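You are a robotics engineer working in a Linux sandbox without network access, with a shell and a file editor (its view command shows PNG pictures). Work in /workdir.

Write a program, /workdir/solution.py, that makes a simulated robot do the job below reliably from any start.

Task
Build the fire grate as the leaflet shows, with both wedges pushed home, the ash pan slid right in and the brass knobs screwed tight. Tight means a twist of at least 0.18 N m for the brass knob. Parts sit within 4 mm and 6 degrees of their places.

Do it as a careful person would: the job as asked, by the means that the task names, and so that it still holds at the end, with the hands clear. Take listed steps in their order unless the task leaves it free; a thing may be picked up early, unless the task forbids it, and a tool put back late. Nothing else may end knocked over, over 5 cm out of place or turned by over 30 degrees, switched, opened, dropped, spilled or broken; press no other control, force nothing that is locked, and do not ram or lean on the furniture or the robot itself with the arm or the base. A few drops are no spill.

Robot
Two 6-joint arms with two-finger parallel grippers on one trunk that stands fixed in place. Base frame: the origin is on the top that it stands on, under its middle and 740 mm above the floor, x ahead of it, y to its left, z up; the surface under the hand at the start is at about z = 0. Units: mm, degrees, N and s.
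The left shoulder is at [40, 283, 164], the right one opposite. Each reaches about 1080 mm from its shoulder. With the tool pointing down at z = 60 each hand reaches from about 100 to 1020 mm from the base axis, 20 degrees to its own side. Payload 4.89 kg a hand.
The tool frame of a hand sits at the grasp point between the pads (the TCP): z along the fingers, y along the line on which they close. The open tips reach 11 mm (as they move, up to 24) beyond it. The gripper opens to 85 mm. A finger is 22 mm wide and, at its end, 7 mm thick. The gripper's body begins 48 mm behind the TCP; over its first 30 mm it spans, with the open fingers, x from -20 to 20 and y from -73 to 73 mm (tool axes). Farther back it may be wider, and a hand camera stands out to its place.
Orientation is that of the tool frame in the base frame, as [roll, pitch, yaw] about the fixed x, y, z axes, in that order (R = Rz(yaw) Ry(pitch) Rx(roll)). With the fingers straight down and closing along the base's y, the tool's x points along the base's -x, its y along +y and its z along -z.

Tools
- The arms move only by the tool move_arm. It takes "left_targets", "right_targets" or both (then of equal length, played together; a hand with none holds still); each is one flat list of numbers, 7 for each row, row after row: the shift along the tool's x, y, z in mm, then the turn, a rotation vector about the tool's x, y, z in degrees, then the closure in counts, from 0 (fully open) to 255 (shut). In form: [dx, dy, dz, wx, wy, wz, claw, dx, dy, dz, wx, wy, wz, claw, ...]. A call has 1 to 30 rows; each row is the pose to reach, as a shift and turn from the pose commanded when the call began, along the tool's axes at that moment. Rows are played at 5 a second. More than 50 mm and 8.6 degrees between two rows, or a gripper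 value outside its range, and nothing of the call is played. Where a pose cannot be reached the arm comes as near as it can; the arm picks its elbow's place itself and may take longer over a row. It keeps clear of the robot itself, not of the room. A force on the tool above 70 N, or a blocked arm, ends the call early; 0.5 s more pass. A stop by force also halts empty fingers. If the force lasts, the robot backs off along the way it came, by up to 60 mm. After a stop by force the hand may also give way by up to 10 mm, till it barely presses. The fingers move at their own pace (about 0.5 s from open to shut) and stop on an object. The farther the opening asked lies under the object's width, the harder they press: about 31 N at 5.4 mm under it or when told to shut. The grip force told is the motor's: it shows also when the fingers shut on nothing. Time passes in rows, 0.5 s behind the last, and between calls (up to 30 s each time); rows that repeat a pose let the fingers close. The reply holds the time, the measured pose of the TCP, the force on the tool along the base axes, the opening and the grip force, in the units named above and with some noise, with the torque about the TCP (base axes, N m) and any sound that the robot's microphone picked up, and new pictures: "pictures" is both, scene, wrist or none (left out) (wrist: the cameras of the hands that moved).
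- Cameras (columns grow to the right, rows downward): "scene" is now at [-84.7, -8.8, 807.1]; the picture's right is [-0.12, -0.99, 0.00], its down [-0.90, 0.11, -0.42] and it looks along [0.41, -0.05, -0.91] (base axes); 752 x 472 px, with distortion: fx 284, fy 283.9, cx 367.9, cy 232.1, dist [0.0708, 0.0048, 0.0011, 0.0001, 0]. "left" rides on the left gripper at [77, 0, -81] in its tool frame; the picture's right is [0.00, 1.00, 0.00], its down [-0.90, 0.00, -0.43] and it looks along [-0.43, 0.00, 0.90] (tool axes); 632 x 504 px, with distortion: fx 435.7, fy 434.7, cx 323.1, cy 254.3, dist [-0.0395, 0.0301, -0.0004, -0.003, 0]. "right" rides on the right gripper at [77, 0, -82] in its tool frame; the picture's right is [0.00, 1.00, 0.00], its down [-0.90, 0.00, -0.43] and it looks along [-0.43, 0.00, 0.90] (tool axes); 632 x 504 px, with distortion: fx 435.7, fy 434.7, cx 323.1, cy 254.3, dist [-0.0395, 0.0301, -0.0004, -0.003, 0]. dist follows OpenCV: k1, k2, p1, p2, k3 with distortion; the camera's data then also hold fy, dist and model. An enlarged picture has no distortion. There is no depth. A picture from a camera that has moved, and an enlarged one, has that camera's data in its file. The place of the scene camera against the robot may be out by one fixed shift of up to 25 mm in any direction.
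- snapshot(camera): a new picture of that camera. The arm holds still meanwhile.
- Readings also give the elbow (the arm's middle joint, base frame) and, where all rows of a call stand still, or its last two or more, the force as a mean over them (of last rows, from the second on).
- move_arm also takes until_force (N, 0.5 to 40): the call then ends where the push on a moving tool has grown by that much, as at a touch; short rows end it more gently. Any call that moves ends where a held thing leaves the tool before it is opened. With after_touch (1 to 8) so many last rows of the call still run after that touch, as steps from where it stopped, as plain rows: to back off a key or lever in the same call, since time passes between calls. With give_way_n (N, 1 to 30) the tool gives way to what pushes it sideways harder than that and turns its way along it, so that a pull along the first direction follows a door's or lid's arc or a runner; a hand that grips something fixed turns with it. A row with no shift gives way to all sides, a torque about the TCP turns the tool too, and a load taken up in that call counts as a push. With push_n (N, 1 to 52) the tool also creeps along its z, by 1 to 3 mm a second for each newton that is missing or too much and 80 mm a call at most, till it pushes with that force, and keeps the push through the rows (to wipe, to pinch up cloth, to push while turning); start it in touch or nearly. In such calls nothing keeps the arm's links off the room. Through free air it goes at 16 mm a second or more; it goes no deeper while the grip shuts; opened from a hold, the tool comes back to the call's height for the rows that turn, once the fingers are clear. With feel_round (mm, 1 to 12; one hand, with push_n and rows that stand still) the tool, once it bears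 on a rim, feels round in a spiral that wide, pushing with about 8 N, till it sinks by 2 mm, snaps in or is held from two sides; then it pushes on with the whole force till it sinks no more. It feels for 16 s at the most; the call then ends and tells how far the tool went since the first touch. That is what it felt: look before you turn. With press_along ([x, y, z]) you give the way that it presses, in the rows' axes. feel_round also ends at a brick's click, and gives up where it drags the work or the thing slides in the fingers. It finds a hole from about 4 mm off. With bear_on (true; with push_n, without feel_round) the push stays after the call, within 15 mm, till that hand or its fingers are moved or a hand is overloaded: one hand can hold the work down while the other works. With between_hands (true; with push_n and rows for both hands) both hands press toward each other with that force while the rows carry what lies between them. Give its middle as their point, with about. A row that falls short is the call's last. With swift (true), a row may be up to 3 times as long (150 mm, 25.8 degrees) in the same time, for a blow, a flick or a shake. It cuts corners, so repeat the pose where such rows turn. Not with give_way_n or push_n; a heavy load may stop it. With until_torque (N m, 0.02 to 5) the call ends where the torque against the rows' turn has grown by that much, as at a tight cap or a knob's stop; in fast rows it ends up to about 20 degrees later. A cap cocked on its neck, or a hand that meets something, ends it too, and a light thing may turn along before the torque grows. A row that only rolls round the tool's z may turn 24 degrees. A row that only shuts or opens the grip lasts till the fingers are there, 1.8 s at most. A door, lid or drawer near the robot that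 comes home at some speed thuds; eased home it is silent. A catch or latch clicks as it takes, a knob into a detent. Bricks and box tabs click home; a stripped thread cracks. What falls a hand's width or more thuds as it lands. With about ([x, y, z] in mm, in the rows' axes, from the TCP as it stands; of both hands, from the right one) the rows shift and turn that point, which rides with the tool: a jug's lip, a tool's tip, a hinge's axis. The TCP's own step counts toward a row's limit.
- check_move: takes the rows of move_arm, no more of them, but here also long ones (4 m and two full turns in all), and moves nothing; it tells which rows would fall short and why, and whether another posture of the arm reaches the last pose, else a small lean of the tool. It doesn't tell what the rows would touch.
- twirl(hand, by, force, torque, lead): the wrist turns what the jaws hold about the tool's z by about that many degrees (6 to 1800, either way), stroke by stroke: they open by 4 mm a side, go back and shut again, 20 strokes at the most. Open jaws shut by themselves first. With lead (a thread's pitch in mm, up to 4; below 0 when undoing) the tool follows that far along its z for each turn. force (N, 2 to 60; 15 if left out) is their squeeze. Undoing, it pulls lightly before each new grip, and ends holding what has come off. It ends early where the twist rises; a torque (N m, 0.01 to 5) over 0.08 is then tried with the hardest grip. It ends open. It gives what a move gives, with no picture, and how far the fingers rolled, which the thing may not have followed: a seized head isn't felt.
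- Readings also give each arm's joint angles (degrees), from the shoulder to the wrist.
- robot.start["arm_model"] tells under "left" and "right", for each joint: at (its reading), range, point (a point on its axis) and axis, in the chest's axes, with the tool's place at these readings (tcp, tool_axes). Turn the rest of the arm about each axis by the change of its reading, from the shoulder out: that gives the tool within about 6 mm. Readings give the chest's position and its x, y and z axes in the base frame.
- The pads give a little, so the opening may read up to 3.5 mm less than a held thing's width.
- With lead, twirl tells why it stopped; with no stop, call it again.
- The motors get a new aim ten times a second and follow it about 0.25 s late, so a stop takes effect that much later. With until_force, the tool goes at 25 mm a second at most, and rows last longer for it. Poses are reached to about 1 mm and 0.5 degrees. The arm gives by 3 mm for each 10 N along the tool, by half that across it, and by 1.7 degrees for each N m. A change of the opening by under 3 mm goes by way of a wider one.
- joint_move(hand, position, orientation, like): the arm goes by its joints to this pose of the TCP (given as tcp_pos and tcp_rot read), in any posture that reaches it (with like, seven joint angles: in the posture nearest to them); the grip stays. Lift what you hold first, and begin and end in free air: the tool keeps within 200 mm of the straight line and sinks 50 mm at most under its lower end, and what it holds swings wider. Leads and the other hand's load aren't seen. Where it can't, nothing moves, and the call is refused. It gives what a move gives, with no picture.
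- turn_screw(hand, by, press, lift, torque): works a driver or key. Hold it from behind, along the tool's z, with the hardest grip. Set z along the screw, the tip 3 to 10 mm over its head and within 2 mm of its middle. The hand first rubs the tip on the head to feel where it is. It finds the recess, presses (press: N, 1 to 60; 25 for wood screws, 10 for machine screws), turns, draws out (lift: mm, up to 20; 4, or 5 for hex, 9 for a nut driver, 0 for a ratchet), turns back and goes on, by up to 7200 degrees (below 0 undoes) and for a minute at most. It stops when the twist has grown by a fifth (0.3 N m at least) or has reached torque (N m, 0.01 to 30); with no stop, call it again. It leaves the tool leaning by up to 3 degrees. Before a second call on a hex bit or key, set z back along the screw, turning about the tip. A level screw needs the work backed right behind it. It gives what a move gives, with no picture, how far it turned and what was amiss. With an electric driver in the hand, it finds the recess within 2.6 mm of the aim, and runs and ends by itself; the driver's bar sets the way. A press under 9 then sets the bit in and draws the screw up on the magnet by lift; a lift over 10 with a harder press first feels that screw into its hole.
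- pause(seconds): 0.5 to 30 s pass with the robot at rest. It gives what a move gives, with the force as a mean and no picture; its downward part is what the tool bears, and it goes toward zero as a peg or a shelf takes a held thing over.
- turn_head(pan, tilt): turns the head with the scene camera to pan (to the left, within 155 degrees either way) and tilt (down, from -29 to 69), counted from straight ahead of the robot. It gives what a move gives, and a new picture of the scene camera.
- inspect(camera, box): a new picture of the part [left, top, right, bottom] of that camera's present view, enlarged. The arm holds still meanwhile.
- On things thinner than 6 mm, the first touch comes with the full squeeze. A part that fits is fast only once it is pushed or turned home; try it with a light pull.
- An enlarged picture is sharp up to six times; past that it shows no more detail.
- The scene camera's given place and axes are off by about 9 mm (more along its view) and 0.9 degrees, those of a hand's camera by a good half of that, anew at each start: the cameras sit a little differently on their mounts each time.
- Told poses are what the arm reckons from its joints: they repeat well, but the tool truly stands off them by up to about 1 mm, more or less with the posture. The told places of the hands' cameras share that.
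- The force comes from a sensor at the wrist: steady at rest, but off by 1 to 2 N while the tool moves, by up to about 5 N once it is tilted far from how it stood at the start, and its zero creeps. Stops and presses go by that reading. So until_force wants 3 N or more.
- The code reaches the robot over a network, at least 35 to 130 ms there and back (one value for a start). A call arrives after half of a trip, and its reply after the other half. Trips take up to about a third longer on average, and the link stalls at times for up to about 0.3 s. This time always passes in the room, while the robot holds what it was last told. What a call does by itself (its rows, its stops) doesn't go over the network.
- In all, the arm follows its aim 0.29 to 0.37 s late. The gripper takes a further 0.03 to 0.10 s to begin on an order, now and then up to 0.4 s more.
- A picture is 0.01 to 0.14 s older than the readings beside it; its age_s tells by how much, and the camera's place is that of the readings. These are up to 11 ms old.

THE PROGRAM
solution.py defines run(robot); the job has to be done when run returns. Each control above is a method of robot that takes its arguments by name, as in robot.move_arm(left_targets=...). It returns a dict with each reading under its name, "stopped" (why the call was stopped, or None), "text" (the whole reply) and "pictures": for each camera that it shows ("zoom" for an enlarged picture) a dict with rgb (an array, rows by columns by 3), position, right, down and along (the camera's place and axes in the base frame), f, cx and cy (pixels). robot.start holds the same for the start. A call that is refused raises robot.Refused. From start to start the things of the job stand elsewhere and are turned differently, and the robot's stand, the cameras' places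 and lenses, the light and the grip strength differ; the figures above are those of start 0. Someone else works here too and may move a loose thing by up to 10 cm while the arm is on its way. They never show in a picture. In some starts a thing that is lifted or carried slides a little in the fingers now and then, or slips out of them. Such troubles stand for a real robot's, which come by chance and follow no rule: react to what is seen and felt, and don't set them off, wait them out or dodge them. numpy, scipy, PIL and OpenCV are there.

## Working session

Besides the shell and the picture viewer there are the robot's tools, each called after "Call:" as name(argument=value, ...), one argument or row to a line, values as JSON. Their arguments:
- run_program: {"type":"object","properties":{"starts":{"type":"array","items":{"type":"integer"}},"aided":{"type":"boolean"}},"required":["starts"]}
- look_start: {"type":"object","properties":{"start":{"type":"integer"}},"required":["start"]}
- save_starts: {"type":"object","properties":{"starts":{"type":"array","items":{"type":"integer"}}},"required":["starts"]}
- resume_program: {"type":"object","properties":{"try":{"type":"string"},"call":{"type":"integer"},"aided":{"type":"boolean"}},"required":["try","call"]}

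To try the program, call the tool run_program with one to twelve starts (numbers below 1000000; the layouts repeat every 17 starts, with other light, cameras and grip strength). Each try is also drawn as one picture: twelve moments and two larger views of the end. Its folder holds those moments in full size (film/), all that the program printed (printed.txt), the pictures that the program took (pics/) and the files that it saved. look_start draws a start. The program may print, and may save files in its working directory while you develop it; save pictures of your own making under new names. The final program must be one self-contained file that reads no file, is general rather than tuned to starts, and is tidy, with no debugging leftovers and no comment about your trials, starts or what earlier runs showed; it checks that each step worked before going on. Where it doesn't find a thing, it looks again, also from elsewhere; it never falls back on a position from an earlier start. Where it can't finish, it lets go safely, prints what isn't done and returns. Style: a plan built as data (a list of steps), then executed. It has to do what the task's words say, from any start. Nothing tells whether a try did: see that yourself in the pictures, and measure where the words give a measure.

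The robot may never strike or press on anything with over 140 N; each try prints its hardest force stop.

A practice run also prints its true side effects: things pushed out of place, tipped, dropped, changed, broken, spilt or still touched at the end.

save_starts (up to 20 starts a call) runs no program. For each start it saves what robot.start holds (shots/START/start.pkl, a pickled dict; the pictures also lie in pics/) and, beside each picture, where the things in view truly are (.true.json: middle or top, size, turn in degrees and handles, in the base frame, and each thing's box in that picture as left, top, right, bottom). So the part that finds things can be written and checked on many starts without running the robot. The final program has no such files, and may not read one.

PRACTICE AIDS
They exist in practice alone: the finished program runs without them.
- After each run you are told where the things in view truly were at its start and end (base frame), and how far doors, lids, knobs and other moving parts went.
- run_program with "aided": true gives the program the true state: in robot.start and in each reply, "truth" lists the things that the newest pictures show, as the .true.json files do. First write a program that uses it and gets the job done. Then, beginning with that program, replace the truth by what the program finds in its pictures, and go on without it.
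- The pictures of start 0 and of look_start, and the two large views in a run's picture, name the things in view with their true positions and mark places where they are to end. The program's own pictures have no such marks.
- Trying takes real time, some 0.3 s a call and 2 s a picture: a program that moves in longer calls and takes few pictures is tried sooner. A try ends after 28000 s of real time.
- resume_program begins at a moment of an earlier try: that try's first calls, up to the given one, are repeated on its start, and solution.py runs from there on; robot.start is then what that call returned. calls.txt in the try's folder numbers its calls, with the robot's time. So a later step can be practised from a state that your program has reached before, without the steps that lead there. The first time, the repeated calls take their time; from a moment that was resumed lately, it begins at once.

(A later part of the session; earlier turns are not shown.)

```bash
cd /workdir; cat src/f_rig.py src/g_survey.py
```

```text
# ---------------------------------------------------------------------------
# The robot: readings, clearance, paths and pictures
# ---------------------------------------------------------------------------

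ROOMY = 30.0
ROW_MM, ROW_DEGREES, CALL_ROWS = 45.0, 7.8, 22
LINK_MARGIN, OWN_ARM_MARGIN, OTHER_ARM_MARGIN = 8.0, 32.0, 28.0
BASE_MARGIN = 22.0


class Trouble(Exception):
    """Something went otherwise than planned."""


def camera_pose(picture):
    u, _, v = np.linalg.svd(np.c_[picture["right"], picture["down"], picture["along"]])
    return pose(picture["position"], u @ v)


def between(A, B, share):
    return A @ twist(share * untwist(inv(A) @ B))


def raised(T, mm):
    return shift(z=mm) @ T


def ball_gap(a, b):
    return (cdist(a[:, :3], b[:, :3]) - a[:, 3:] - b[:, 3]).min()


class Posture:
    """An arm with its tool at T; `load` is a kind of thing and its pose in the tool's axes."""

    def __init__(self, arm, T, opening, load=None):
        self.q = arm.kinematics.joints(T)
        self.gripper = gripper(T, opening)
        self.bodies = [self.gripper] + ([Body(load[0], T @ load[1])] if load else [])
        self.balls = np.full((1, 4), -1e4) if self.q is None else arm.kinematics.balls(self.q, T)

    @cached_property
    def dots(self):
        """The gripper, and then any load, as balls of no size."""
        return [np.pad(carry(b.T, b.shape.cloud[thinned(len(b.shape.cloud), 200)]), ((0, 0), (0, 1))) for b in self.bodies]

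    @cached_property
    def whole(self):
        """All that the other arm has to keep off, as balls; it may come nearer to a load than to the hand."""
        balls = self.balls + np.outer(BALL_LINKS == 0, (0, 0, 0, BASE_MARGIN))
        return np.vstack([balls, self.dots[0], *(dots - (0, 0, 0, 12) for dots in self.dots[1:])])


class Arm(Body):
    def __init__(self, hand, start):
        super().__init__("arm", np.eye(4))
        root = np.add(start["chest position"], start["arm_model"][hand]["point"][0])
        self.hand, self.side, self.kinematics = hand, np.sign(root[1]), Kinematics(hand, root)
        self.read(start)
        self.aim, self.jaws, self.held, self.other = self.T, OPEN, None, None
        self.nominal_mount = inv(self.T) @ camera_pose(start["pictures"][hand])
        self.mount = Body("mount", self.nominal_mount)

    def read(self, reply):
        position, angles, self.force, self.torque, self.opening = (
            np.array(reply[f"{self.hand}_{key}"], float)
            for key in ("tcp_pos", "tcp_rot", "contact_force", "wrist_torque", "opening"))
        self.local = pose(position, Rotation.from_euler("xyz", angles, degrees=True).as_matrix())

    def posture(self, T=None):
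        """The arm with its present grip, where it is or at T."""
        load = self.held and (self.held.kind, self.held.local)
        return Posture(self, self.T if T is None else T, max(self.opening, self.jaws), load)

    @cached_property
    def stands(self):
        """Postures to wait in, the best first; the later ones swing the shoulder out of the way."""
        places = ((2, 460, 410), (-25, 460, 410), (2, 330, 640), (30, 330, 640), (60, 330, 560), (-40, 260, 720),
                  (-75, 380, 500), (-110, 380, 500), (100, 260, 720))
        return [Posture(self, self.kinematics.from_polar((*place, 0, 90, 0)), OPEN) for place in places]

    @property
    def base(self):
        return self.stands[0].whole[:FIXED_BALLS]


class Rig:
    def __init__(self, robot):
        self.robot = robot
        self.arms = [Arm(hand, robot.start) for hand in HANDS]
        self.arms[0].other, self.arms[1].other = self.arms[::-1]
        self.head = Body("mount", camera_pose(robot.start["pictures"]["scene"]))
        self.overview = self.view(robot.start["pictures"]["scene"], None)
        self.bodies = [Body("mast", np.eye(4))]
        self.wall = math.inf

    def call(self, name, **arguments):
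        try:
            reply = getattr(self.robot, name)(**arguments)
        except self.robot.Refused as refusal:
            raise Trouble(f"{name} was refused: {refusal}") from refusal
        for arm in self.arms:
            if f"{arm.hand}_tcp_pos" in reply:
                arm.read(reply)
        return reply

    # Clearance

    def clearance(self, posture, other, ignore=(), limit=ROOMY):
        """The room in mm around a posture, less the margins; `other` holds the balls of the other arm."""
        if posture.q is None:
            return -ROOMY
        balls, dots, whole = posture.balls, np.vstack(posture.dots), posture.whole
        moving = balls[BALL_LINKS > 0]
        room = min(limit, 5 * (np.minimum(posture.q - JOINT_LOW, JOINT_HIGH - posture.q).min() - 2),
                   self.wall - (whole[FIXED_BALLS:, 1] + whole[FIXED_BALLS:, 3].clip(0)).max() - LINK_MARGIN,
                   (moving[:, 2] - moving[:, 3]).min() - LINK_MARGIN,
                   ball_gap(dots, balls[BALL_LINKS < 6]) - LINK_MARGIN,
                   ball_gap(np.r_[posture.dots[0], balls[BALL_LINKS > 4]], balls[BALL_LINKS < 3]) - OWN_ARM_MARGIN,
                   ball_gap(whole, other) - OTHER_ARM_MARGIN)
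        for body in self.bodies:
            if room > 0 and body not in ignore and body.on not in self.arms:
                room = min(separation(mine, body, room) for mine in posture.bodies)
                near = moving[np.linalg.norm(moving[:, :3] - body.middle, axis=1) < body.shape.radius + 110]
                if len(near):
                    local = carry(inv(body.T), near[:, :3])
                    distance = np.maximum(body.shape.distance(local), np.linalg.norm(
                        (np.abs(local - body.shape.middle) - body.shape.half).clip(0), axis=1))
                    room = min(room, (distance - near[:, 3]).min() - LINK_MARGIN)
        return room

    def withdrawn(self, arm, most):
        """The tool's pose once it is drawn back along the fingers as far as the arm has room."""
        other, loose = arm.other.posture().balls, [body for body in self.bodies if body.kind not in SCREENS]
        poses = [arm.aim @ shift(z=-back) for back in range(0, most + 1, 5)]
        least = min(0.0, self.clearance(arm.posture(poses[0]), other, loose)) - 5
        return list(takewhile(lambda T: self.clearance(arm.posture(T), other, loose) > least, poses))[-1]

    # Paths

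    def headroom(self, posture, other):
        """The room around a posture on a path, which keeps the gripper and its load off the table too."""
        return min(self.clearance(posture, other), *(body.lowest for body in posture.bodies))

    def leg_is_clear(self, arm, other, a, b, margin):
        distance, angle = gap(arm.kinematics.from_polar(a), arm.kinematics.from_polar(b))
        length, done = max(distance + 3 * angle, 4 * np.abs(b - a)[[0, 3, 4, 5]].max(), 1.0), 0.0
        while True:
            room = self.headroom(arm.posture(arm.kinematics.from_polar(a + (b - a) * done / length)), other)
            if room < margin or done == length:
                return room >= margin
            done = min(length, done + max(room, 5.0))

    def route(self, arm, goal, other):
        """A clear path to the goal past a posture of the other arm, or None."""
        first, last = (min(12.0, self.headroom(arm.posture(T), other.whole) - 1.0) for T in (arm.aim, goal))
        if last <= -1:
            return None
        a, b = arm.kinematics.polar(arm.aim), arm.kinematics.polar(goal)
        up, rng = np.eye(6)[2], np.random.default_rng(0)
        hub = np.array([25, 430, 380, 0, 90, (a[5] + b[5]) / 2])
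        level = [[a + up * max(0, height - a[2]), b + up * max(0, height - b[2])]
                 for height in (min(a[2], b[2]), *(max(a[2], b[2]) + np.arange(0, 200, 30)))]
        roundabout = [[end + rng.uniform(0, 1, 6) * rng.integers(0, 2, 6) * (hub - end)
                       + rng.normal(size=6) * (8, 50, 40, 0, 0, 25) * n / 100 for end in (a, b)] for n in range(150)]
        for margin, ways in ((22.0, level), (max(2.0, min(first, last)), level + roundabout)):
            for p, q in ways:
                legs = (a, p, first), (p, q, margin), (q, b, last)
                if all(self.leg_is_clear(arm, other.whole, *leg) for leg in legs[::2] + legs[1:2]):
                    return [arm.kinematics.from_polar(c) for leg in legs for c in np.linspace(*leg[:2], 25)]
        return None

    def stands_clear_of(self, arm, postures):
        """The arm's waiting postures that leave room for these postures of the other one."""
        for stand in arm.stands:
            if (all(ball_gap(p.whole, stand.whole) > OTHER_ARM_MARGIN + 1 for p in postures)
                    and self.clearance(stand, arm.other.base) > 5):
                yield stand

    def travel(self, arm, goal, later=()):
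        """Goes through free air to the goal. The other arm first makes way for that and for the later postures."""
        for _ in range(3):
            for stand in self.stands_clear_of(arm.other, [arm.posture(goal), *later]):
                path = self.route(arm, goal, stand)
                if path and self.reach(arm.other, stand.gripper.T):
                    return self.follow(arm, path)
            here, home = (arm.kinematics.polar(T) for T in (arm.aim, arm.stands[0].gripper.T))
            stops = [here + (home - here) * share * (1, 1, rise, 1, 1, 0) for share in (0.6, 0.3, 1) for rise in (1, 0.3)]
            if not any(self.reach(arm, arm.kinematics.from_polar(stop)) for stop in stops):
                break
        raise Trouble(f"there is no clear way for the {arm.hand} arm")

    def reach(self, arm, goal):
        """Goes to the goal if the way is clear while the other arm stays. True if it is there."""
        if sum(gap(arm.T, goal)) < 4:
            return True
        path = self.route(arm, goal, arm.other.posture())
        if path:
            self.follow(arm, path)
        return path is not None

    def park(self, arm):
        if not self.reach(arm, arm.stands[0].gripper.T):
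            self.travel(arm, arm.stands[0].gripper.T)

    def follow(self, arm, path, pace=1.0):
        """Plays a path that starts and ends gently, and checks that the arm got there."""
        path = [arm.aim, *path]
        effort = np.cumsum([0] + [max(np.divide(gap(A, B), (ROW_MM, ROW_DEGREES))) + 1e-9
                                  for A, B in zip(path, path[1:])])
        speeds = [1.0]
        while sum(speeds) * pace < effort[-1] or len(speeds) < 2:
            speeds = [min(1.0, 0.4 * (i + 1), 0.3 * (len(speeds) - i + 1)) for i in range(len(speeds) + 1)]
        marks = np.interp(np.cumsum(speeds[:-1]) / sum(speeds) * effort[-1], effort, np.arange(len(path)))
        rows = [between(path[int(m)], path[int(m) + 1], m % 1) for m in marks] + [path[-1]] * 2
        for chunk in np.array_split(rows, math.ceil(len(rows) / CALL_ROWS)):
            stopped = self.play(arm, chunk)["stopped"]
            distance, angle = gap(arm.T, chunk[-1])
            if stopped or distance > 8 or angle > 3:
                raise Trouble(f"the {arm.hand} arm ended {distance:.0f} mm short ({stopped or 'no stop was told'})")

    def play(self, arm, poses, **options):
        rows = [float(v) for T in poses for v in (*untwist(inv(arm.aim) @ T), round(255 * (1 - arm.jaws / OPEN)))]
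        far = gap(arm.aim, poses[-1])[0] > 120
        reply = self.call("move_arm", **{f"{arm.hand}_targets": rows}, **options)
        unsure = far or reply["stopped"] or "push_n" in options or gap(arm.T, poses[-1])[0] > 3
        arm.aim = arm.T if unsure else between(poses[-1], arm.T, 0.4)
        return reply

    def touch(self, arm, goal, force, step=3.0):
        """Moves straight toward the goal until the push grows by the force. True if it did."""
        distance, angle = gap(arm.aim, goal)
        count = int(np.clip(max(distance / step, angle / 5), 1, 28)) + 1
        poses = [between(arm.aim, goal, (i + 1) / count) for i in range(count)]
        return bool(self.play(arm, poses, until_force=force)["stopped"])

    def set_jaws(self, arm, opening):
        arm.jaws = min(opening, OPEN)
        self.play(arm, [arm.aim] * 2)

    # Pictures

    def view(self, picture, arm):
        tool = np.eye(4)
        if arm:
            tool = pose(arm.T[:3, 3], (camera_pose(picture) @ inv(arm.nominal_mount))[:3, :3])
        postures = [each.posture() for each in self.arms]
        return View(picture, tool, arm.mount if arm else self.head, np.vstack([p.balls for p in postures]),
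                    [p.gripper for p in postures])

    def snap(self, arm):
        return self.view(self.call("snapshot", camera=arm.hand)["pictures"][arm.hand], arm)

    def zoom(self, point, width, arm=None):
        """An enlarged picture, from the head or a hand, that is about `width` mm wide at the point."""
        camera, T = (arm.hand, arm.T @ arm.mount.T) if arm else ("scene", self.head.T)
        lens = self.robot.start["pictures"][camera]
        size, local = np.array(lens["rgb"].shape[1::-1]), carry(inv(T), point)
        half = size / 2 * np.clip(width * lens["f"] / np.linalg.norm(local) / size[0], 1 / 6, 1)
        centre = np.clip(lens["f"] * local[:2] / local[2] + (lens["cx"], lens["cy"]), half, size - half)
        frame = [int(v) for v in (*(centre - half), *(centre + half))]
        return self.view(self.call("inspect", camera=camera, box=frame)["pictures"]["zoom"], arm)

    def aim_camera(self, arm, point, bearings, dip, distance, postures=()):
        """Points a hand's camera at a point along about one of the bearings, clear of the other arm's postures."""
        present = arm.other.posture()
        other = np.vstack([p.whole for p in (present, *postures)])
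        screens = [body for body in self.bodies if body.kind in SCREENS]
        choices = sorted(product(range(-90, 91, 15), (0, -15, 15, -30), (1, 0.8, 1.25), bearings),
                         key=lambda c: abs(c[0]) + 2 * abs(c[1]) + 100 * abs(c[2] - 1))
        for swerve, lean, scale, bearing in choices:
            camera = (pose(point) @ turn(Z, bearing + swerve + 90) @ turn(X, 90 + max(20, dip + lean))
                      @ shift(z=-distance * scale))
            goal = camera @ inv(arm.nominal_mount)
            posture = arm.posture(goal)
            ray = np.pad(np.linspace(point, camera[:3, 3], 20)[2:-2], ((0, 0), (0, 1)))
            if (ball_gap(ray, np.r_[posture.balls, present.balls]) > 10 and self.clearance(posture, other) > 15
                    and all(body.shape.nearest(carry(inv(body.T), ray[:, :3]), 10) >= 10 for body in screens)
                    and self.reach(arm, goal)):
                return True
        return False

    def look_at(self, arm, point, bearing, dip=65, distance=400):
        """A picture of a point from about the given direction, or None if the hand has no such view."""
        return self.snap(arm) if self.aim_camera(arm, point, [bearing], dip, distance) else None


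# ---------------------------------------------------------------------------
# Looking over the table
# ---------------------------------------------------------------------------

ON_TABLE = {"pan": 1, "keeper": 1, "plain rail": 1, "twisted rail": 1, "bar": 7, "knob": 2, "wedge": 2}
PARTS = {"fireback": 1, "post": 2, **ON_TABLE}
LAID_OUT = {"fireback holder": 1, "post holder": 1, **ON_TABLE}
WALL_GAP = 8.0
# Spots on the hand's own half of the table (from the table's middle), each with the bearing to look along.
SURVEY_ROUNDS = ([(-200, 170, -160), (-130, 340, 135), (-30, 470, 90), (210, 340, 10)],
                 [(200, 480, 70), (30, 280, 0), (-150, 500, 120), (-280, 250, 170), (-200, 0, -130)])


class Bench(Rig):
    """The rig, and what it knows of the things on the table."""

    def __init__(self, robot):
        super().__init__(robot)
        self.table = Body("table", shift(350))
        self.leaflet = Body("leaflet", shift(550))
        self.frame = Body("frame", shift(350))
        self.lost, self.haunts = [], []
        self.searches = 0

    def parts(self, kind=None):
        return [body for body in self.bodies if body.kind in PARTS and kind in (None, body.kind)]

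    # The first look round

    def survey(self):
        close_views, views = self.get_bearings(), self.head_views()
        self.fit_furniture([self.overview, *views])
        for spots in SURVEY_ROUNDS:
            views += self.hand_views(spots)
            chart = Chart(views, self.table, self.bodies)
            found = [body for kind, count in LAID_OUT.items() for body in chart.find(kind, count)]
            fine_tune(close_views + views, [self.frame, *found], self.bodies + found)
            self.fit_furniture([self.overview, *views])
            missing = Counter(PARTS) - Counter(body.kind for body in found)
            if not missing:
                break
        for body in found:
            body.put(body.T @ turn(Z, 180 * (body.kind == "fireback" and body.T[0, 1] < 0)))
        self.bodies += found
        self.lost = [Body(kind, self.table.T) for kind in missing.elements()]
        self.search_table(views)

    def get_bearings(self):
        """Finds the table, the leaflet and the frame. Returns the views of the frame that calibrate the cameras."""
        for body in (self.leaflet, self.table):
            scan(sights_of([self.overview], [body], self.bodies), sliding(body, 200, 8), 9, 25000)
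            self.bodies += [body] * (body is self.leaflet)
        self.place_wall(doubt=30)
        for arm in self.arms:
            self.park(arm)
        self.bodies.append(self.frame)
        for swerve in (0, 30, -30):
            self.frame.local = self.find_frame()
            bearings = np.add((90, 0, -90, -180), swerve)
            left, right = (self.circle(arm, self.frame.middle, arm.side * bearings, 65) for arm in self.arms)
            views = [self.zoom(self.frame.middle, 520), *left, *right]
            if min(len(left), len(right)) > 1 and calibrate(views, self.frame) > 0.7:
                return views
            self.head.local = camera_pose(self.robot.start["pictures"]["scene"])
            for arm in self.arms:
                arm.mount.local = arm.nominal_mount
        raise Trouble("the cameras do not agree on the frame")

    def fit_furniture(self, views):
        for body in (self.leaflet, self.table):
            scan(sights_of(views, [body], self.bodies), sliding(body, 60, 3), 5, 2000)
            adjust(sights_of(views, [body], self.bodies), [sliding(body, 10, 2)], (6, 4, 3, 2))
            if support(sights_of(views, [body], self.bodies)) < 0.35:
                raise Trouble(f"the {body.kind} was not found")
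        self.place_wall(doubt=0)

    def place_wall(self, doubt):
        self.wall = carry(self.table.T, self.table.shape.half * Y)[1] + WALL_GAP - doubt

    def find_frame(self):
        middle = self.table.T[:3, 3]
        for arm in (None, *self.arms):
            view, trials = self.look_at(arm, middle, 0, distance=480) if arm else self.zoom(middle, 750), []
            for yaw in range(0, 360, 90) if view else ():
                frame = Body("frame", pose(middle) @ turn(Z, yaw))
                scan(sights_of([view], [frame]), sliding(frame, 200, 50), 10, 20000)
                level = frame.T
                adjust(sights_of([view], [frame]), [Slack(frame, (8, 8, 15, 1, 1, 3))], (8, 6, 4, 3, 2, 1.5))
                trials.append((support(sights_of([view], [frame])), yaw, level))
            print('   frame', [round(t[0], 2) for t in trials])  #DBG
            if arm:
                self.park(arm)
            if trials and max(trials)[0] > 0.7:
                return max(trials)[2]
        raise Trouble("the frame was not found")

    def head_views(self):
        return [self.zoom(carry(self.table.T, (x, y, 0)), 900) for x in (190, -170) for y in (-270, 270)]

    def hand_views(self, spots):
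        views = []
        for arm in self.arms:
            views += [self.look_at(arm, carry(self.table.T, (x, arm.side * y, 0)), arm.side * bearing)
                      for x, y, bearing in spots]
            self.park(arm)
        return list(filter(None, views))

    def circle(self, arm, spot, bearings, dip):
        """A hand's pictures of one spot from several sides."""
        views = [self.look_at(arm, spot, bearing, dip, 340) for bearing in bearings]
        self.park(arm)
        return list(filter(None, views))

    # Looking again

    def lose(self, part):
        part.put(part.T)
        self.bodies.remove(part)
        self.lost.append(part)

    def has_moved(self, body, views):
        """Whether the views show that a body is not where it is thought to be."""
        double = Body(body.kind, body.T)
        sights = sights_of(views, [double], [other for other in self.bodies if other is not body])
        if not well_seen(sights) or sum(s.matches()[1] for s in sights) < 5 * body.shape.radius / body.shape.spacing:
            return False
        share = settle(sights, floating(double, 2, 3))
        if share < 0.65 or drift(double, body.T) > 5: print('   doubt', body.kind, body.middle.round(), round(share, 2), round(drift(double, body.T), 1))  #DBG
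        return share < (0.45 if body.on is self.frame else 0.55) or drift(double, body.T) > 8

    def refind_frame(self, views):
        before = self.frame.local
        scan(sights_of(views, [self.frame], self.bodies), sliding(self.frame, 120, 45), 9, 20000)
        if refit(views, [self.frame], self.bodies, 5, 3) < BORNE_OUT:
            self.frame.local = before

    def refind_leaflet(self):
        views, double = [self.zoom(self.leaflet.middle, 1000)], Body("leaflet", self.leaflet.T)
        others = [body for body in self.bodies if body is not self.leaflet]
        scan(sights_of(views, [double], others), sliding(double, 120, 35), 8, 15000)
        adjust(sights_of(views, [double], others), [sliding(double, 10, 2)], (6, 4, 3, 2))
        print('   leaflet', [round(support(sights_of(views, [b], others)), 2) for b in (self.leaflet, double)], round(drift(double, self.leaflet.T)))  #DBG
        if support(sights_of(views, [double], others)) > max(0.4, support(sights_of(views, [self.leaflet], others)) + 0.1):
            self.leaflet.local = double.T

    def search(self, views):
        """Checks the known things against the views, and looks in them for the lost ones."""
        if self.has_moved(self.frame, views):
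            self.refind_frame(views)
        for part in self.parts():
            if part.on not in self.arms and self.has_moved(part, views):
                self.lose(part)
        self.dump('search', views)  #DBG
        for part in sorted(self.lost, key=lambda part: -part.shape.radius) * min(2, len(self.lost)):
            kind, likely = part.kind, [body.T for body in (part, *self.haunts) if body.kind == part.kind]
            found = part in self.lost and Clues(views, self.table, self.bodies, kind == "knob").find(kind, likely)
            if found:
                self.lost.remove(part)
                self.bodies.append(found)

    def search_around(self, point):
        """Searches one spot, from other sides each time."""
        self.searches += 1
        spot, bearings = np.r_[point[:2], 30], np.arange(90, -200, -120) + 45 * self.searches % 120
        near, far = sorted(self.arms, key=lambda arm: -arm.side * spot[1])
        views = self.circle(near, spot, near.side * bearings, 60) + self.circle(far, spot, far.side * bearings[1:], 60)
        self.search([self.zoom(spot, 560), *views])

    def search_table(self, views):
        """Follows up what views of the whole table leave unexplained, until nothing is lost."""
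        for spot in Clues(views, self.table, self.bodies).spots(6) if self.lost else ():
            if self.lost:
                self.search_around(spot)

    def take_stock(self, spot):
        """Looks at what lies around a spot, and farther afield while anything is lost."""
        self.refind_leaflet()
        self.search_around(spot)
        for part in list(self.lost):
            if part in self.lost and math.dist(part.middle[:2], spot[:2]) > 80:
                self.search_around(part.middle)
        if self.lost:
            self.search_table(self.head_views() + self.hand_views(sum(SURVEY_ROUNDS, [])))
```

```bash
cd /workdir; cat src/h_plan.py
```

```text
# ---------------------------------------------------------------------------
# Choosing a hand and a grasp
# ---------------------------------------------------------------------------

# A place to pinch a part: the fingers close along the y of `at`, and their tips go `depth` beyond it.
Pinch = namedtuple("Pinch", "at width depth cost")
# `take` and `hold` are the tool's pose in the part's axes before and after the fingers have closed.
# A part is only fitted with a steady grasp.
Grasp = namedtuple("Grasp", "take hold width steady cost")
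# The poses of a part on its way to somewhere, the first of them in free air.
Way = namedtuple("Way", "poses cost")
Move = namedtuple("Move", "part arm grasp opening lift way cost")

ENDWISE, EDGEWISE = turn(Z, 90), turn(X, 90)


def pinches(width, depth, places, facing=np.eye(4)):
    return [Pinch(shift(x, y, z) @ facing, width, depth, cost) for x, y, z, cost in places]


def along(offsets, z, per_mm, cost=0.0):
    return [(x, 0, z, cost + per_mm * abs(x)) for x in sorted({s * x for x in offsets for s in (-1, 1)})]


PINCHES = {
    "bar": (pinches(11.8, 6, along((0, 12, 23, 34, 45), 10, 0.03)) + pinches(11.8, 12, along((71,), 30, 0.07))
            + pinches(11.8, 1, along((0, 23), 10, 0.03, 1.5))),
    "keeper": pinches(22.6, 4, along((0, 15.5, 31, 46.5), 4, 0.08)),
    "wedge": pinches(13.4, 6, [(-2, 0, 9, 0)]),
    "fireback": pinches(5, 10, along((0, 20), 64, 0.08)) + pinches(5, 0, along((0, 20), 64, 0.08, 1.5)),
    "pan": pinches(14, 10, [(0, -73.3, 14, 0)], ENDWISE),
    "post": pinches(11.6, 14, [(0, 0, 88, 0)]) + pinches(11.6, 14, [(0, 0, 88, 0)], ENDWISE),
    "plain rail": pinches(11.4, 5, along((0, 15.5, 46.5), 6, 0.08)),
    "twisted rail": pinches(11, 3, along((0, 15, 30), 3, 0.08)),
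    "knob": [Pinch(flat(0, 0, yaw, 20.4), 28, depth, cost) for yaw in range(0, 180, 30) for depth, cost in ((12, 0), (7, 2))],
}
# Pinches that only serve to get a part out of an awkward place or pose.
MAKESHIFTS = {
    "bar": pinches(14.6, 5, along((33, 45), 7.3, 0.05), EDGEWISE) + pinches(9.6, 5, along((0, 14), 9.8, 0, 2), EDGEWISE),
    "keeper": pinches(22.6, 4, along((75, 100), 4, 0.08)) + pinches(8, 8, along((0, 35), 4, 0), EDGEWISE),
    "wedge": pinches(5.2, 4, [(30, 0, 4.5, 1)]) + pinches(10.7, 4, [(30, 0, 5.3, 1)], EDGEWISE),
    "fireback": pinches(77, 4, along((99,), 38.4, 0), EDGEWISE),
    "pan": pinches(3, 10, [(0, 58.9, 16, 2)]),
    "post": [Pinch(flat(0, 0, yaw, z), width, 5, cost) for yaw in (0, 90)
             for z, width, cost in ((40, 11.6, 1), (75, 11.6, 1), (14, 11.6, 3), (121, 5.8, 4))],
    "plain rail": pinches(11.4, 5, along((77.5, 95), 6, 0.08)) + pinches(10.5, 5, along((0, 35), 5.8, 0), EDGEWISE),
    "twisted rail": pinches(8.2, 6, along((73, 95), 6, 0.05)) + pinches(11, 6, along((0, 30), 6, 0), EDGEWISE),
    "knob": [Pinch(flat(0, 0, yaw, -4), 17.8, 7, 0) for yaw in range(0, 180, 30)],
}
PITCHES = sorted(range(-165, 181, 15), key=abs)
ROLLS = {"bar": (0, -10, 10, -20, 20), **dict.fromkeys(("keeper", "wedge", "post", "plain rail", "twisted rail"), (0, -15, 15, -28, 28))}
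ROLLING = ("post", "knob")
HELD_SQUARELY = ("knob", "twisted rail")
PAD = 11.0
APPROACH, RETREAT, ELBOW_ROOM = 75, 80, 50
# How far a part is lifted straight up, and then back along the fingers.
LIFTS = ((30, 30), (30, 10), (85, 10))


def squaring(part):
    """The turn about its own axis that closing fingers give to a part that can roll."""
    return turn(Z, heading(part.T[2]) if part.kind in ROLLING and abs(part.T[2, 2]) < 0.9 else 0)


def grasps(part):
    """The ways to take hold of a part as it lies, the best first."""
    spin = squaring(part)
    T, found, proper = part.T @ spin, [], PINCHES[part.kind]
    for (index, pinch), pitch, roll in product(enumerate(proper + MAKESHIFTS.get(part.kind, [])), PITCHES,
                                               ROLLS.get(part.kind, (0,))):
        square = pinch.at @ turn(Y, pitch)
        slope, cant, upright, height = (T @ square)[2]
        lean = math.degrees(math.acos(np.clip(upright, -1, 1)))
        if lean < 50:
            height -= 1.5 + (pinch.width / 2 + 11) * abs(cant + math.sin(math.radians(roll)))
            edge = PAD * (np.clip(height / (pinch.depth * upright + PAD * abs(slope)), 0.2, 1) if lean > 25 else 1)
            depth = min(pinch.depth, (height - edge * abs(slope)) / upright)
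            cost = pinch.cost + 0.05 * lean + 0.25 * abs(roll) + 0.3 * (pinch.depth - depth) - 2 * min(depth, 0)
            steady = index < len(proper) and (roll == 0 or part.kind == "bar")
            steady &= pitch == 0 or part.kind not in HELD_SQUARELY
            for flip in (0, 180) if depth > -2 else ():
                tool = flat(np.sign(slope) * (PAD - edge), 0, flip, finger_reach(pinch.width) - depth) @ DOWN
                found.append(Grasp(spin @ square @ turn(X, roll) @ tool, square @ tool, pinch.width, steady, cost))
    return sorted(found, key=lambda grasp: grasp.cost)


def second_grasps(kind, hold, width):
    """The good grasps that are left for the other hand while one holds a part."""
    fingers = gripper(hold, width + 10)
    for grasp in free_grasps(kind):
        if -0.8 < hold[:3, 2] @ grasp.take[:3, 2] < 0.5 and all(
                separation(gripper(grasp.take @ shift(z=-back), grasp.width + play), fingers, 5) > 4.5
                for back, play in ((0, 0), (0, 22), (25, 22), (APPROACH, 22))):
            yield grasp


@lru_cache(maxsize=None)
def free_grasps(kind):
    return [grasp for grasp in grasps(Body(kind, shift(z=100))) if grasp.steady and grasp.cost < 2.4]


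def lifting(tool, lift):
    return [raised(tool, lift[0]), raised(tool, lift[0]) @ shift(z=-lift[1])]


def stepped(poses, step):
    """The poses, with others between them at about the given spacing."""
    shares = [np.arange(0, 1, step / (gap(A, B)[0] + 1)) for A, B in zip(poses, poses[1:])]
    return [between(A, B, share) for A, B, each in zip(poses, poses[1:], shares) for share in each] + [poses[-1]]


class Planner(Bench):
    def __init__(self, robot):
        super().__init__(robot)
        self.failed = []

    def room_for(self, arm, postures, part=None):
        room = 10.0
        for posture in postures:
            room = self.clearance(posture, arm.other.base, [part], room) if room > 0 else room
        return room

    def weigh(self, part, arm, grasp, ways):
        """The best move with this hand and grasp, or None. Without any ways, the part is only lifted."""
        tool, width, load = part.T @ grasp.take, grasp.width, (part.kind, inv(grasp.hold))
        failures = [gap(T, tool) for other, T in self.failed if other is arm]
        if arm.kinematics.joints(tool) is None or sum(distance < 60 for distance, _ in failures) > 1:
            return None
        if separation(gripper(part.T @ grasp.hold, width + 2), part, 1) < 0:
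            return None
        for play in (22, 14, 9, 5):
            taking = [Posture(arm, tool @ shift(z=-back), width + play) for back in (0, 12, 25, 50, APPROACH)]
            room = self.room_for(arm, taking, part)
            if room > play / 4:
                break
        if room < 0.7 or separation(taking[0].gripper, part, 1) < 0:
            return None
        for lift in LIFTS:
            lifted = [Posture(arm, T, width, load) for T in lifting(tool, lift)]
            if self.room_for(arm, lifted[1:], part) > 4:
                break
        else:
            return None
        cost = grasp.cost + 2 / room + 5 / play + 3 * sum(sum(failure) < 25 for failure in failures)
        move, best = Move(part, arm, grasp, min(OPEN, width + play), lift, None, cost), None
        for way in ways or [Way([lifted[-1].bodies[1].T], 0)]:
            tools = [P @ grasp.hold for P in way.poses]
            if best and best.cost < cost + way.cost + 0.5 or any(arm.kinematics.joints(T) is None for T in tools):
                continue
            placing = [Posture(arm, tools[-1], width + 6), *(Posture(arm, T, width) for T in stepped(tools, 20)),
                       Posture(arm, tools[0], width, load), Posture(arm, tools[-1] @ shift(z=-RETREAT), width + 6)]
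            room = min(self.room_for(arm, placing, part), 8 * placing[0].gripper.lowest, 8 * taking[0].gripper.lowest)
            stand = room > 0.7 and next(self.stands_clear_of(arm.other, taking + lifted), None)
            if stand and any(self.stands_clear_of(arm.other, placing)):
                stretch = sum(max(0, 50 - p.q[2]) + 3 * max(0, p.q[0] - 50) for p in (taking[0], placing[0]))
                total = (cost + way.cost + 2 / room + 0.05 * stretch + 0.002 * abs(taking[0].q[5] - placing[0].q[5])
                         + 0.004 * (taking[0].q[0] + placing[0].q[0]) + (stand is not arm.other.stands[0]))
                if best is None or total < best.cost:
                    best = move._replace(way=way, cost=total)
        return best

    def choose(self, parts, ways, steady=True):
        """The best move that brings one of the parts along one of the ways, or None."""
        best = None
        for part in parts:
            for grasp, arm in product(grasps(part), self.arms):
                if best and best.cost < grasp.cost + 1.5:
                    break
                move = self.weigh(part, arm, grasp, ways) if grasp.steady or not steady else None
                if move and (best is None or move.cost < best.cost):
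                    best = move
        return best

    # Passing a part from hand to hand

    def meeting_poses(self, giver, hold, take):
        """Poses for a part at which both hands point about equally far down, preferably not over the frame."""
        up, sideways = -unit(hold[:3, 2] + take[:3, 2]), giver.side * unit(take[:3, 2] - hold[:3, 2])
        axes = pose((hold[:3, 3] + take[:3, 3]) / 2, np.c_[np.cross(sideways, up), sideways, up])
        spots = sorted(product((300, 400, 500), (-260, -130, 0, 130, 260), (0, -30, 30), (130, 230)),
                       key=lambda s: s[3] + abs(s[2]) - min(250, math.dist(s[:2], self.frame.middle[:2])))
        return [flat(*spot) @ inv(axes) for spot in spots]

    def meeting(self, part, giver, hold, width, ways):
        """Where a hand can hold out a part, and the other hand's move from there; or None."""
        taker, found, before = giver.other, None, (part.local, part.on)
        for grasp in takewhile(lambda _: not found, second_grasps(part.kind, hold, width)):
            approach = [grasp.take @ shift(z=-back) for back in (0, 25, APPROACH, 2 * APPROACH)]
            for T in self.meeting_poses(giver, hold, grasp.take):
                giving = Posture(giver, T @ hold, width, (part.kind, inv(hold)))
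                leaving = Posture(giver, T @ hold @ shift(z=-RETREAT), width + 10)
                if min(self.clearance(p, taker.base, [part]) for p in (giving, leaving)) > 15 and all(
                        self.clearance(p, giving.balls, [part]) > 10 and self.clearance(giving, p.balls, [part]) > 10
                        for p in (Posture(taker, T @ each, grasp.width + 22) for each in approach)):
                    part.put(T)
                    move = self.weigh(part, taker, grasp, ways)
                    found = move and (T, move)
                    break
        part.local, part.on = before
        return found

    def choose_giver(self, parts, ways):
        """A move that lifts one of the parts so that the other hand can take it along one of the ways, or None."""
        for part in parts:
            moves = (self.weigh(part, arm, grasp, []) for grasp in grasps(part)
                     if any(second_grasps(part.kind, grasp.hold, grasp.width)) for arm in self.arms)
            for move in sorted(islice(filter(None, moves), 24), key=lambda move: move.cost):
                if self.meeting(part, move.arm, move.grasp.hold, move.grasp.width, ways):
                    return move
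        return None

    # Setting a part aside

    def free_spots(self, part, shunned=(), upright=True):
        """Ways to set a part down on the bare table, within easy reach; upright, or else as it lies."""
        rest = (np.eye(4) if upright else pose(R=part.T[:3, :3]) @ squaring(part)) @ pose(-part.shape.middle)
        rest = raised(rest, -Body(part.kind, rest).lowest)
        berths = {**{body: 20 for body in self.bodies if body is not part}, **dict.fromkeys(shunned, ELBOW_ROOM)}
        spots = sorted(product(range(170, 640, 35), range(-490, 491, 35)),
                       key=lambda p: math.hypot(p[0] - 380, 0.6 * p[1]) + 0.3 * math.dist(p, part.middle[:2]))
        ways, taken = [], []
        for spot, yaw in product(spots, (0, 90, 45, 135)):
            trial = Body(part.kind, flat(*spot, yaw) @ rest)
            corners = carry(inv(self.table.T) @ trial.T, trial.shape.corners)
            if (len(taken) < 14 and all(math.dist(spot, other) > 90 or yaw != turned for other, turned in taken)
                    and np.all(np.abs(corners[:, :2]) < self.table.shape.half[:2] - 40)
                    and all(separation(trial, other, mm) >= mm for other, mm in berths.items())
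                    and self.handy(trial, part)):
                taken.append((spot, yaw))
                for T in (trial.T, flat(*spot, yaw + 180) @ rest):
                    ways.append(Way([raised(T, 60), raised(T, 20), T], 0.1 * len(taken)))
        if not ways:
            raise Trouble(f"there is no free spot for the {part.kind}")
        return ways

    def handy(self, trial, part):
        """Whether a hand could take the part by its best grasp, if it lay as `trial` does."""
        return any(self.room_for(arm, [Posture(arm, trial.T @ grasp.take, grasp.width + 14)], part) > 4
                   for grasp in grasps(trial)[:2] for arm in self.arms)
```

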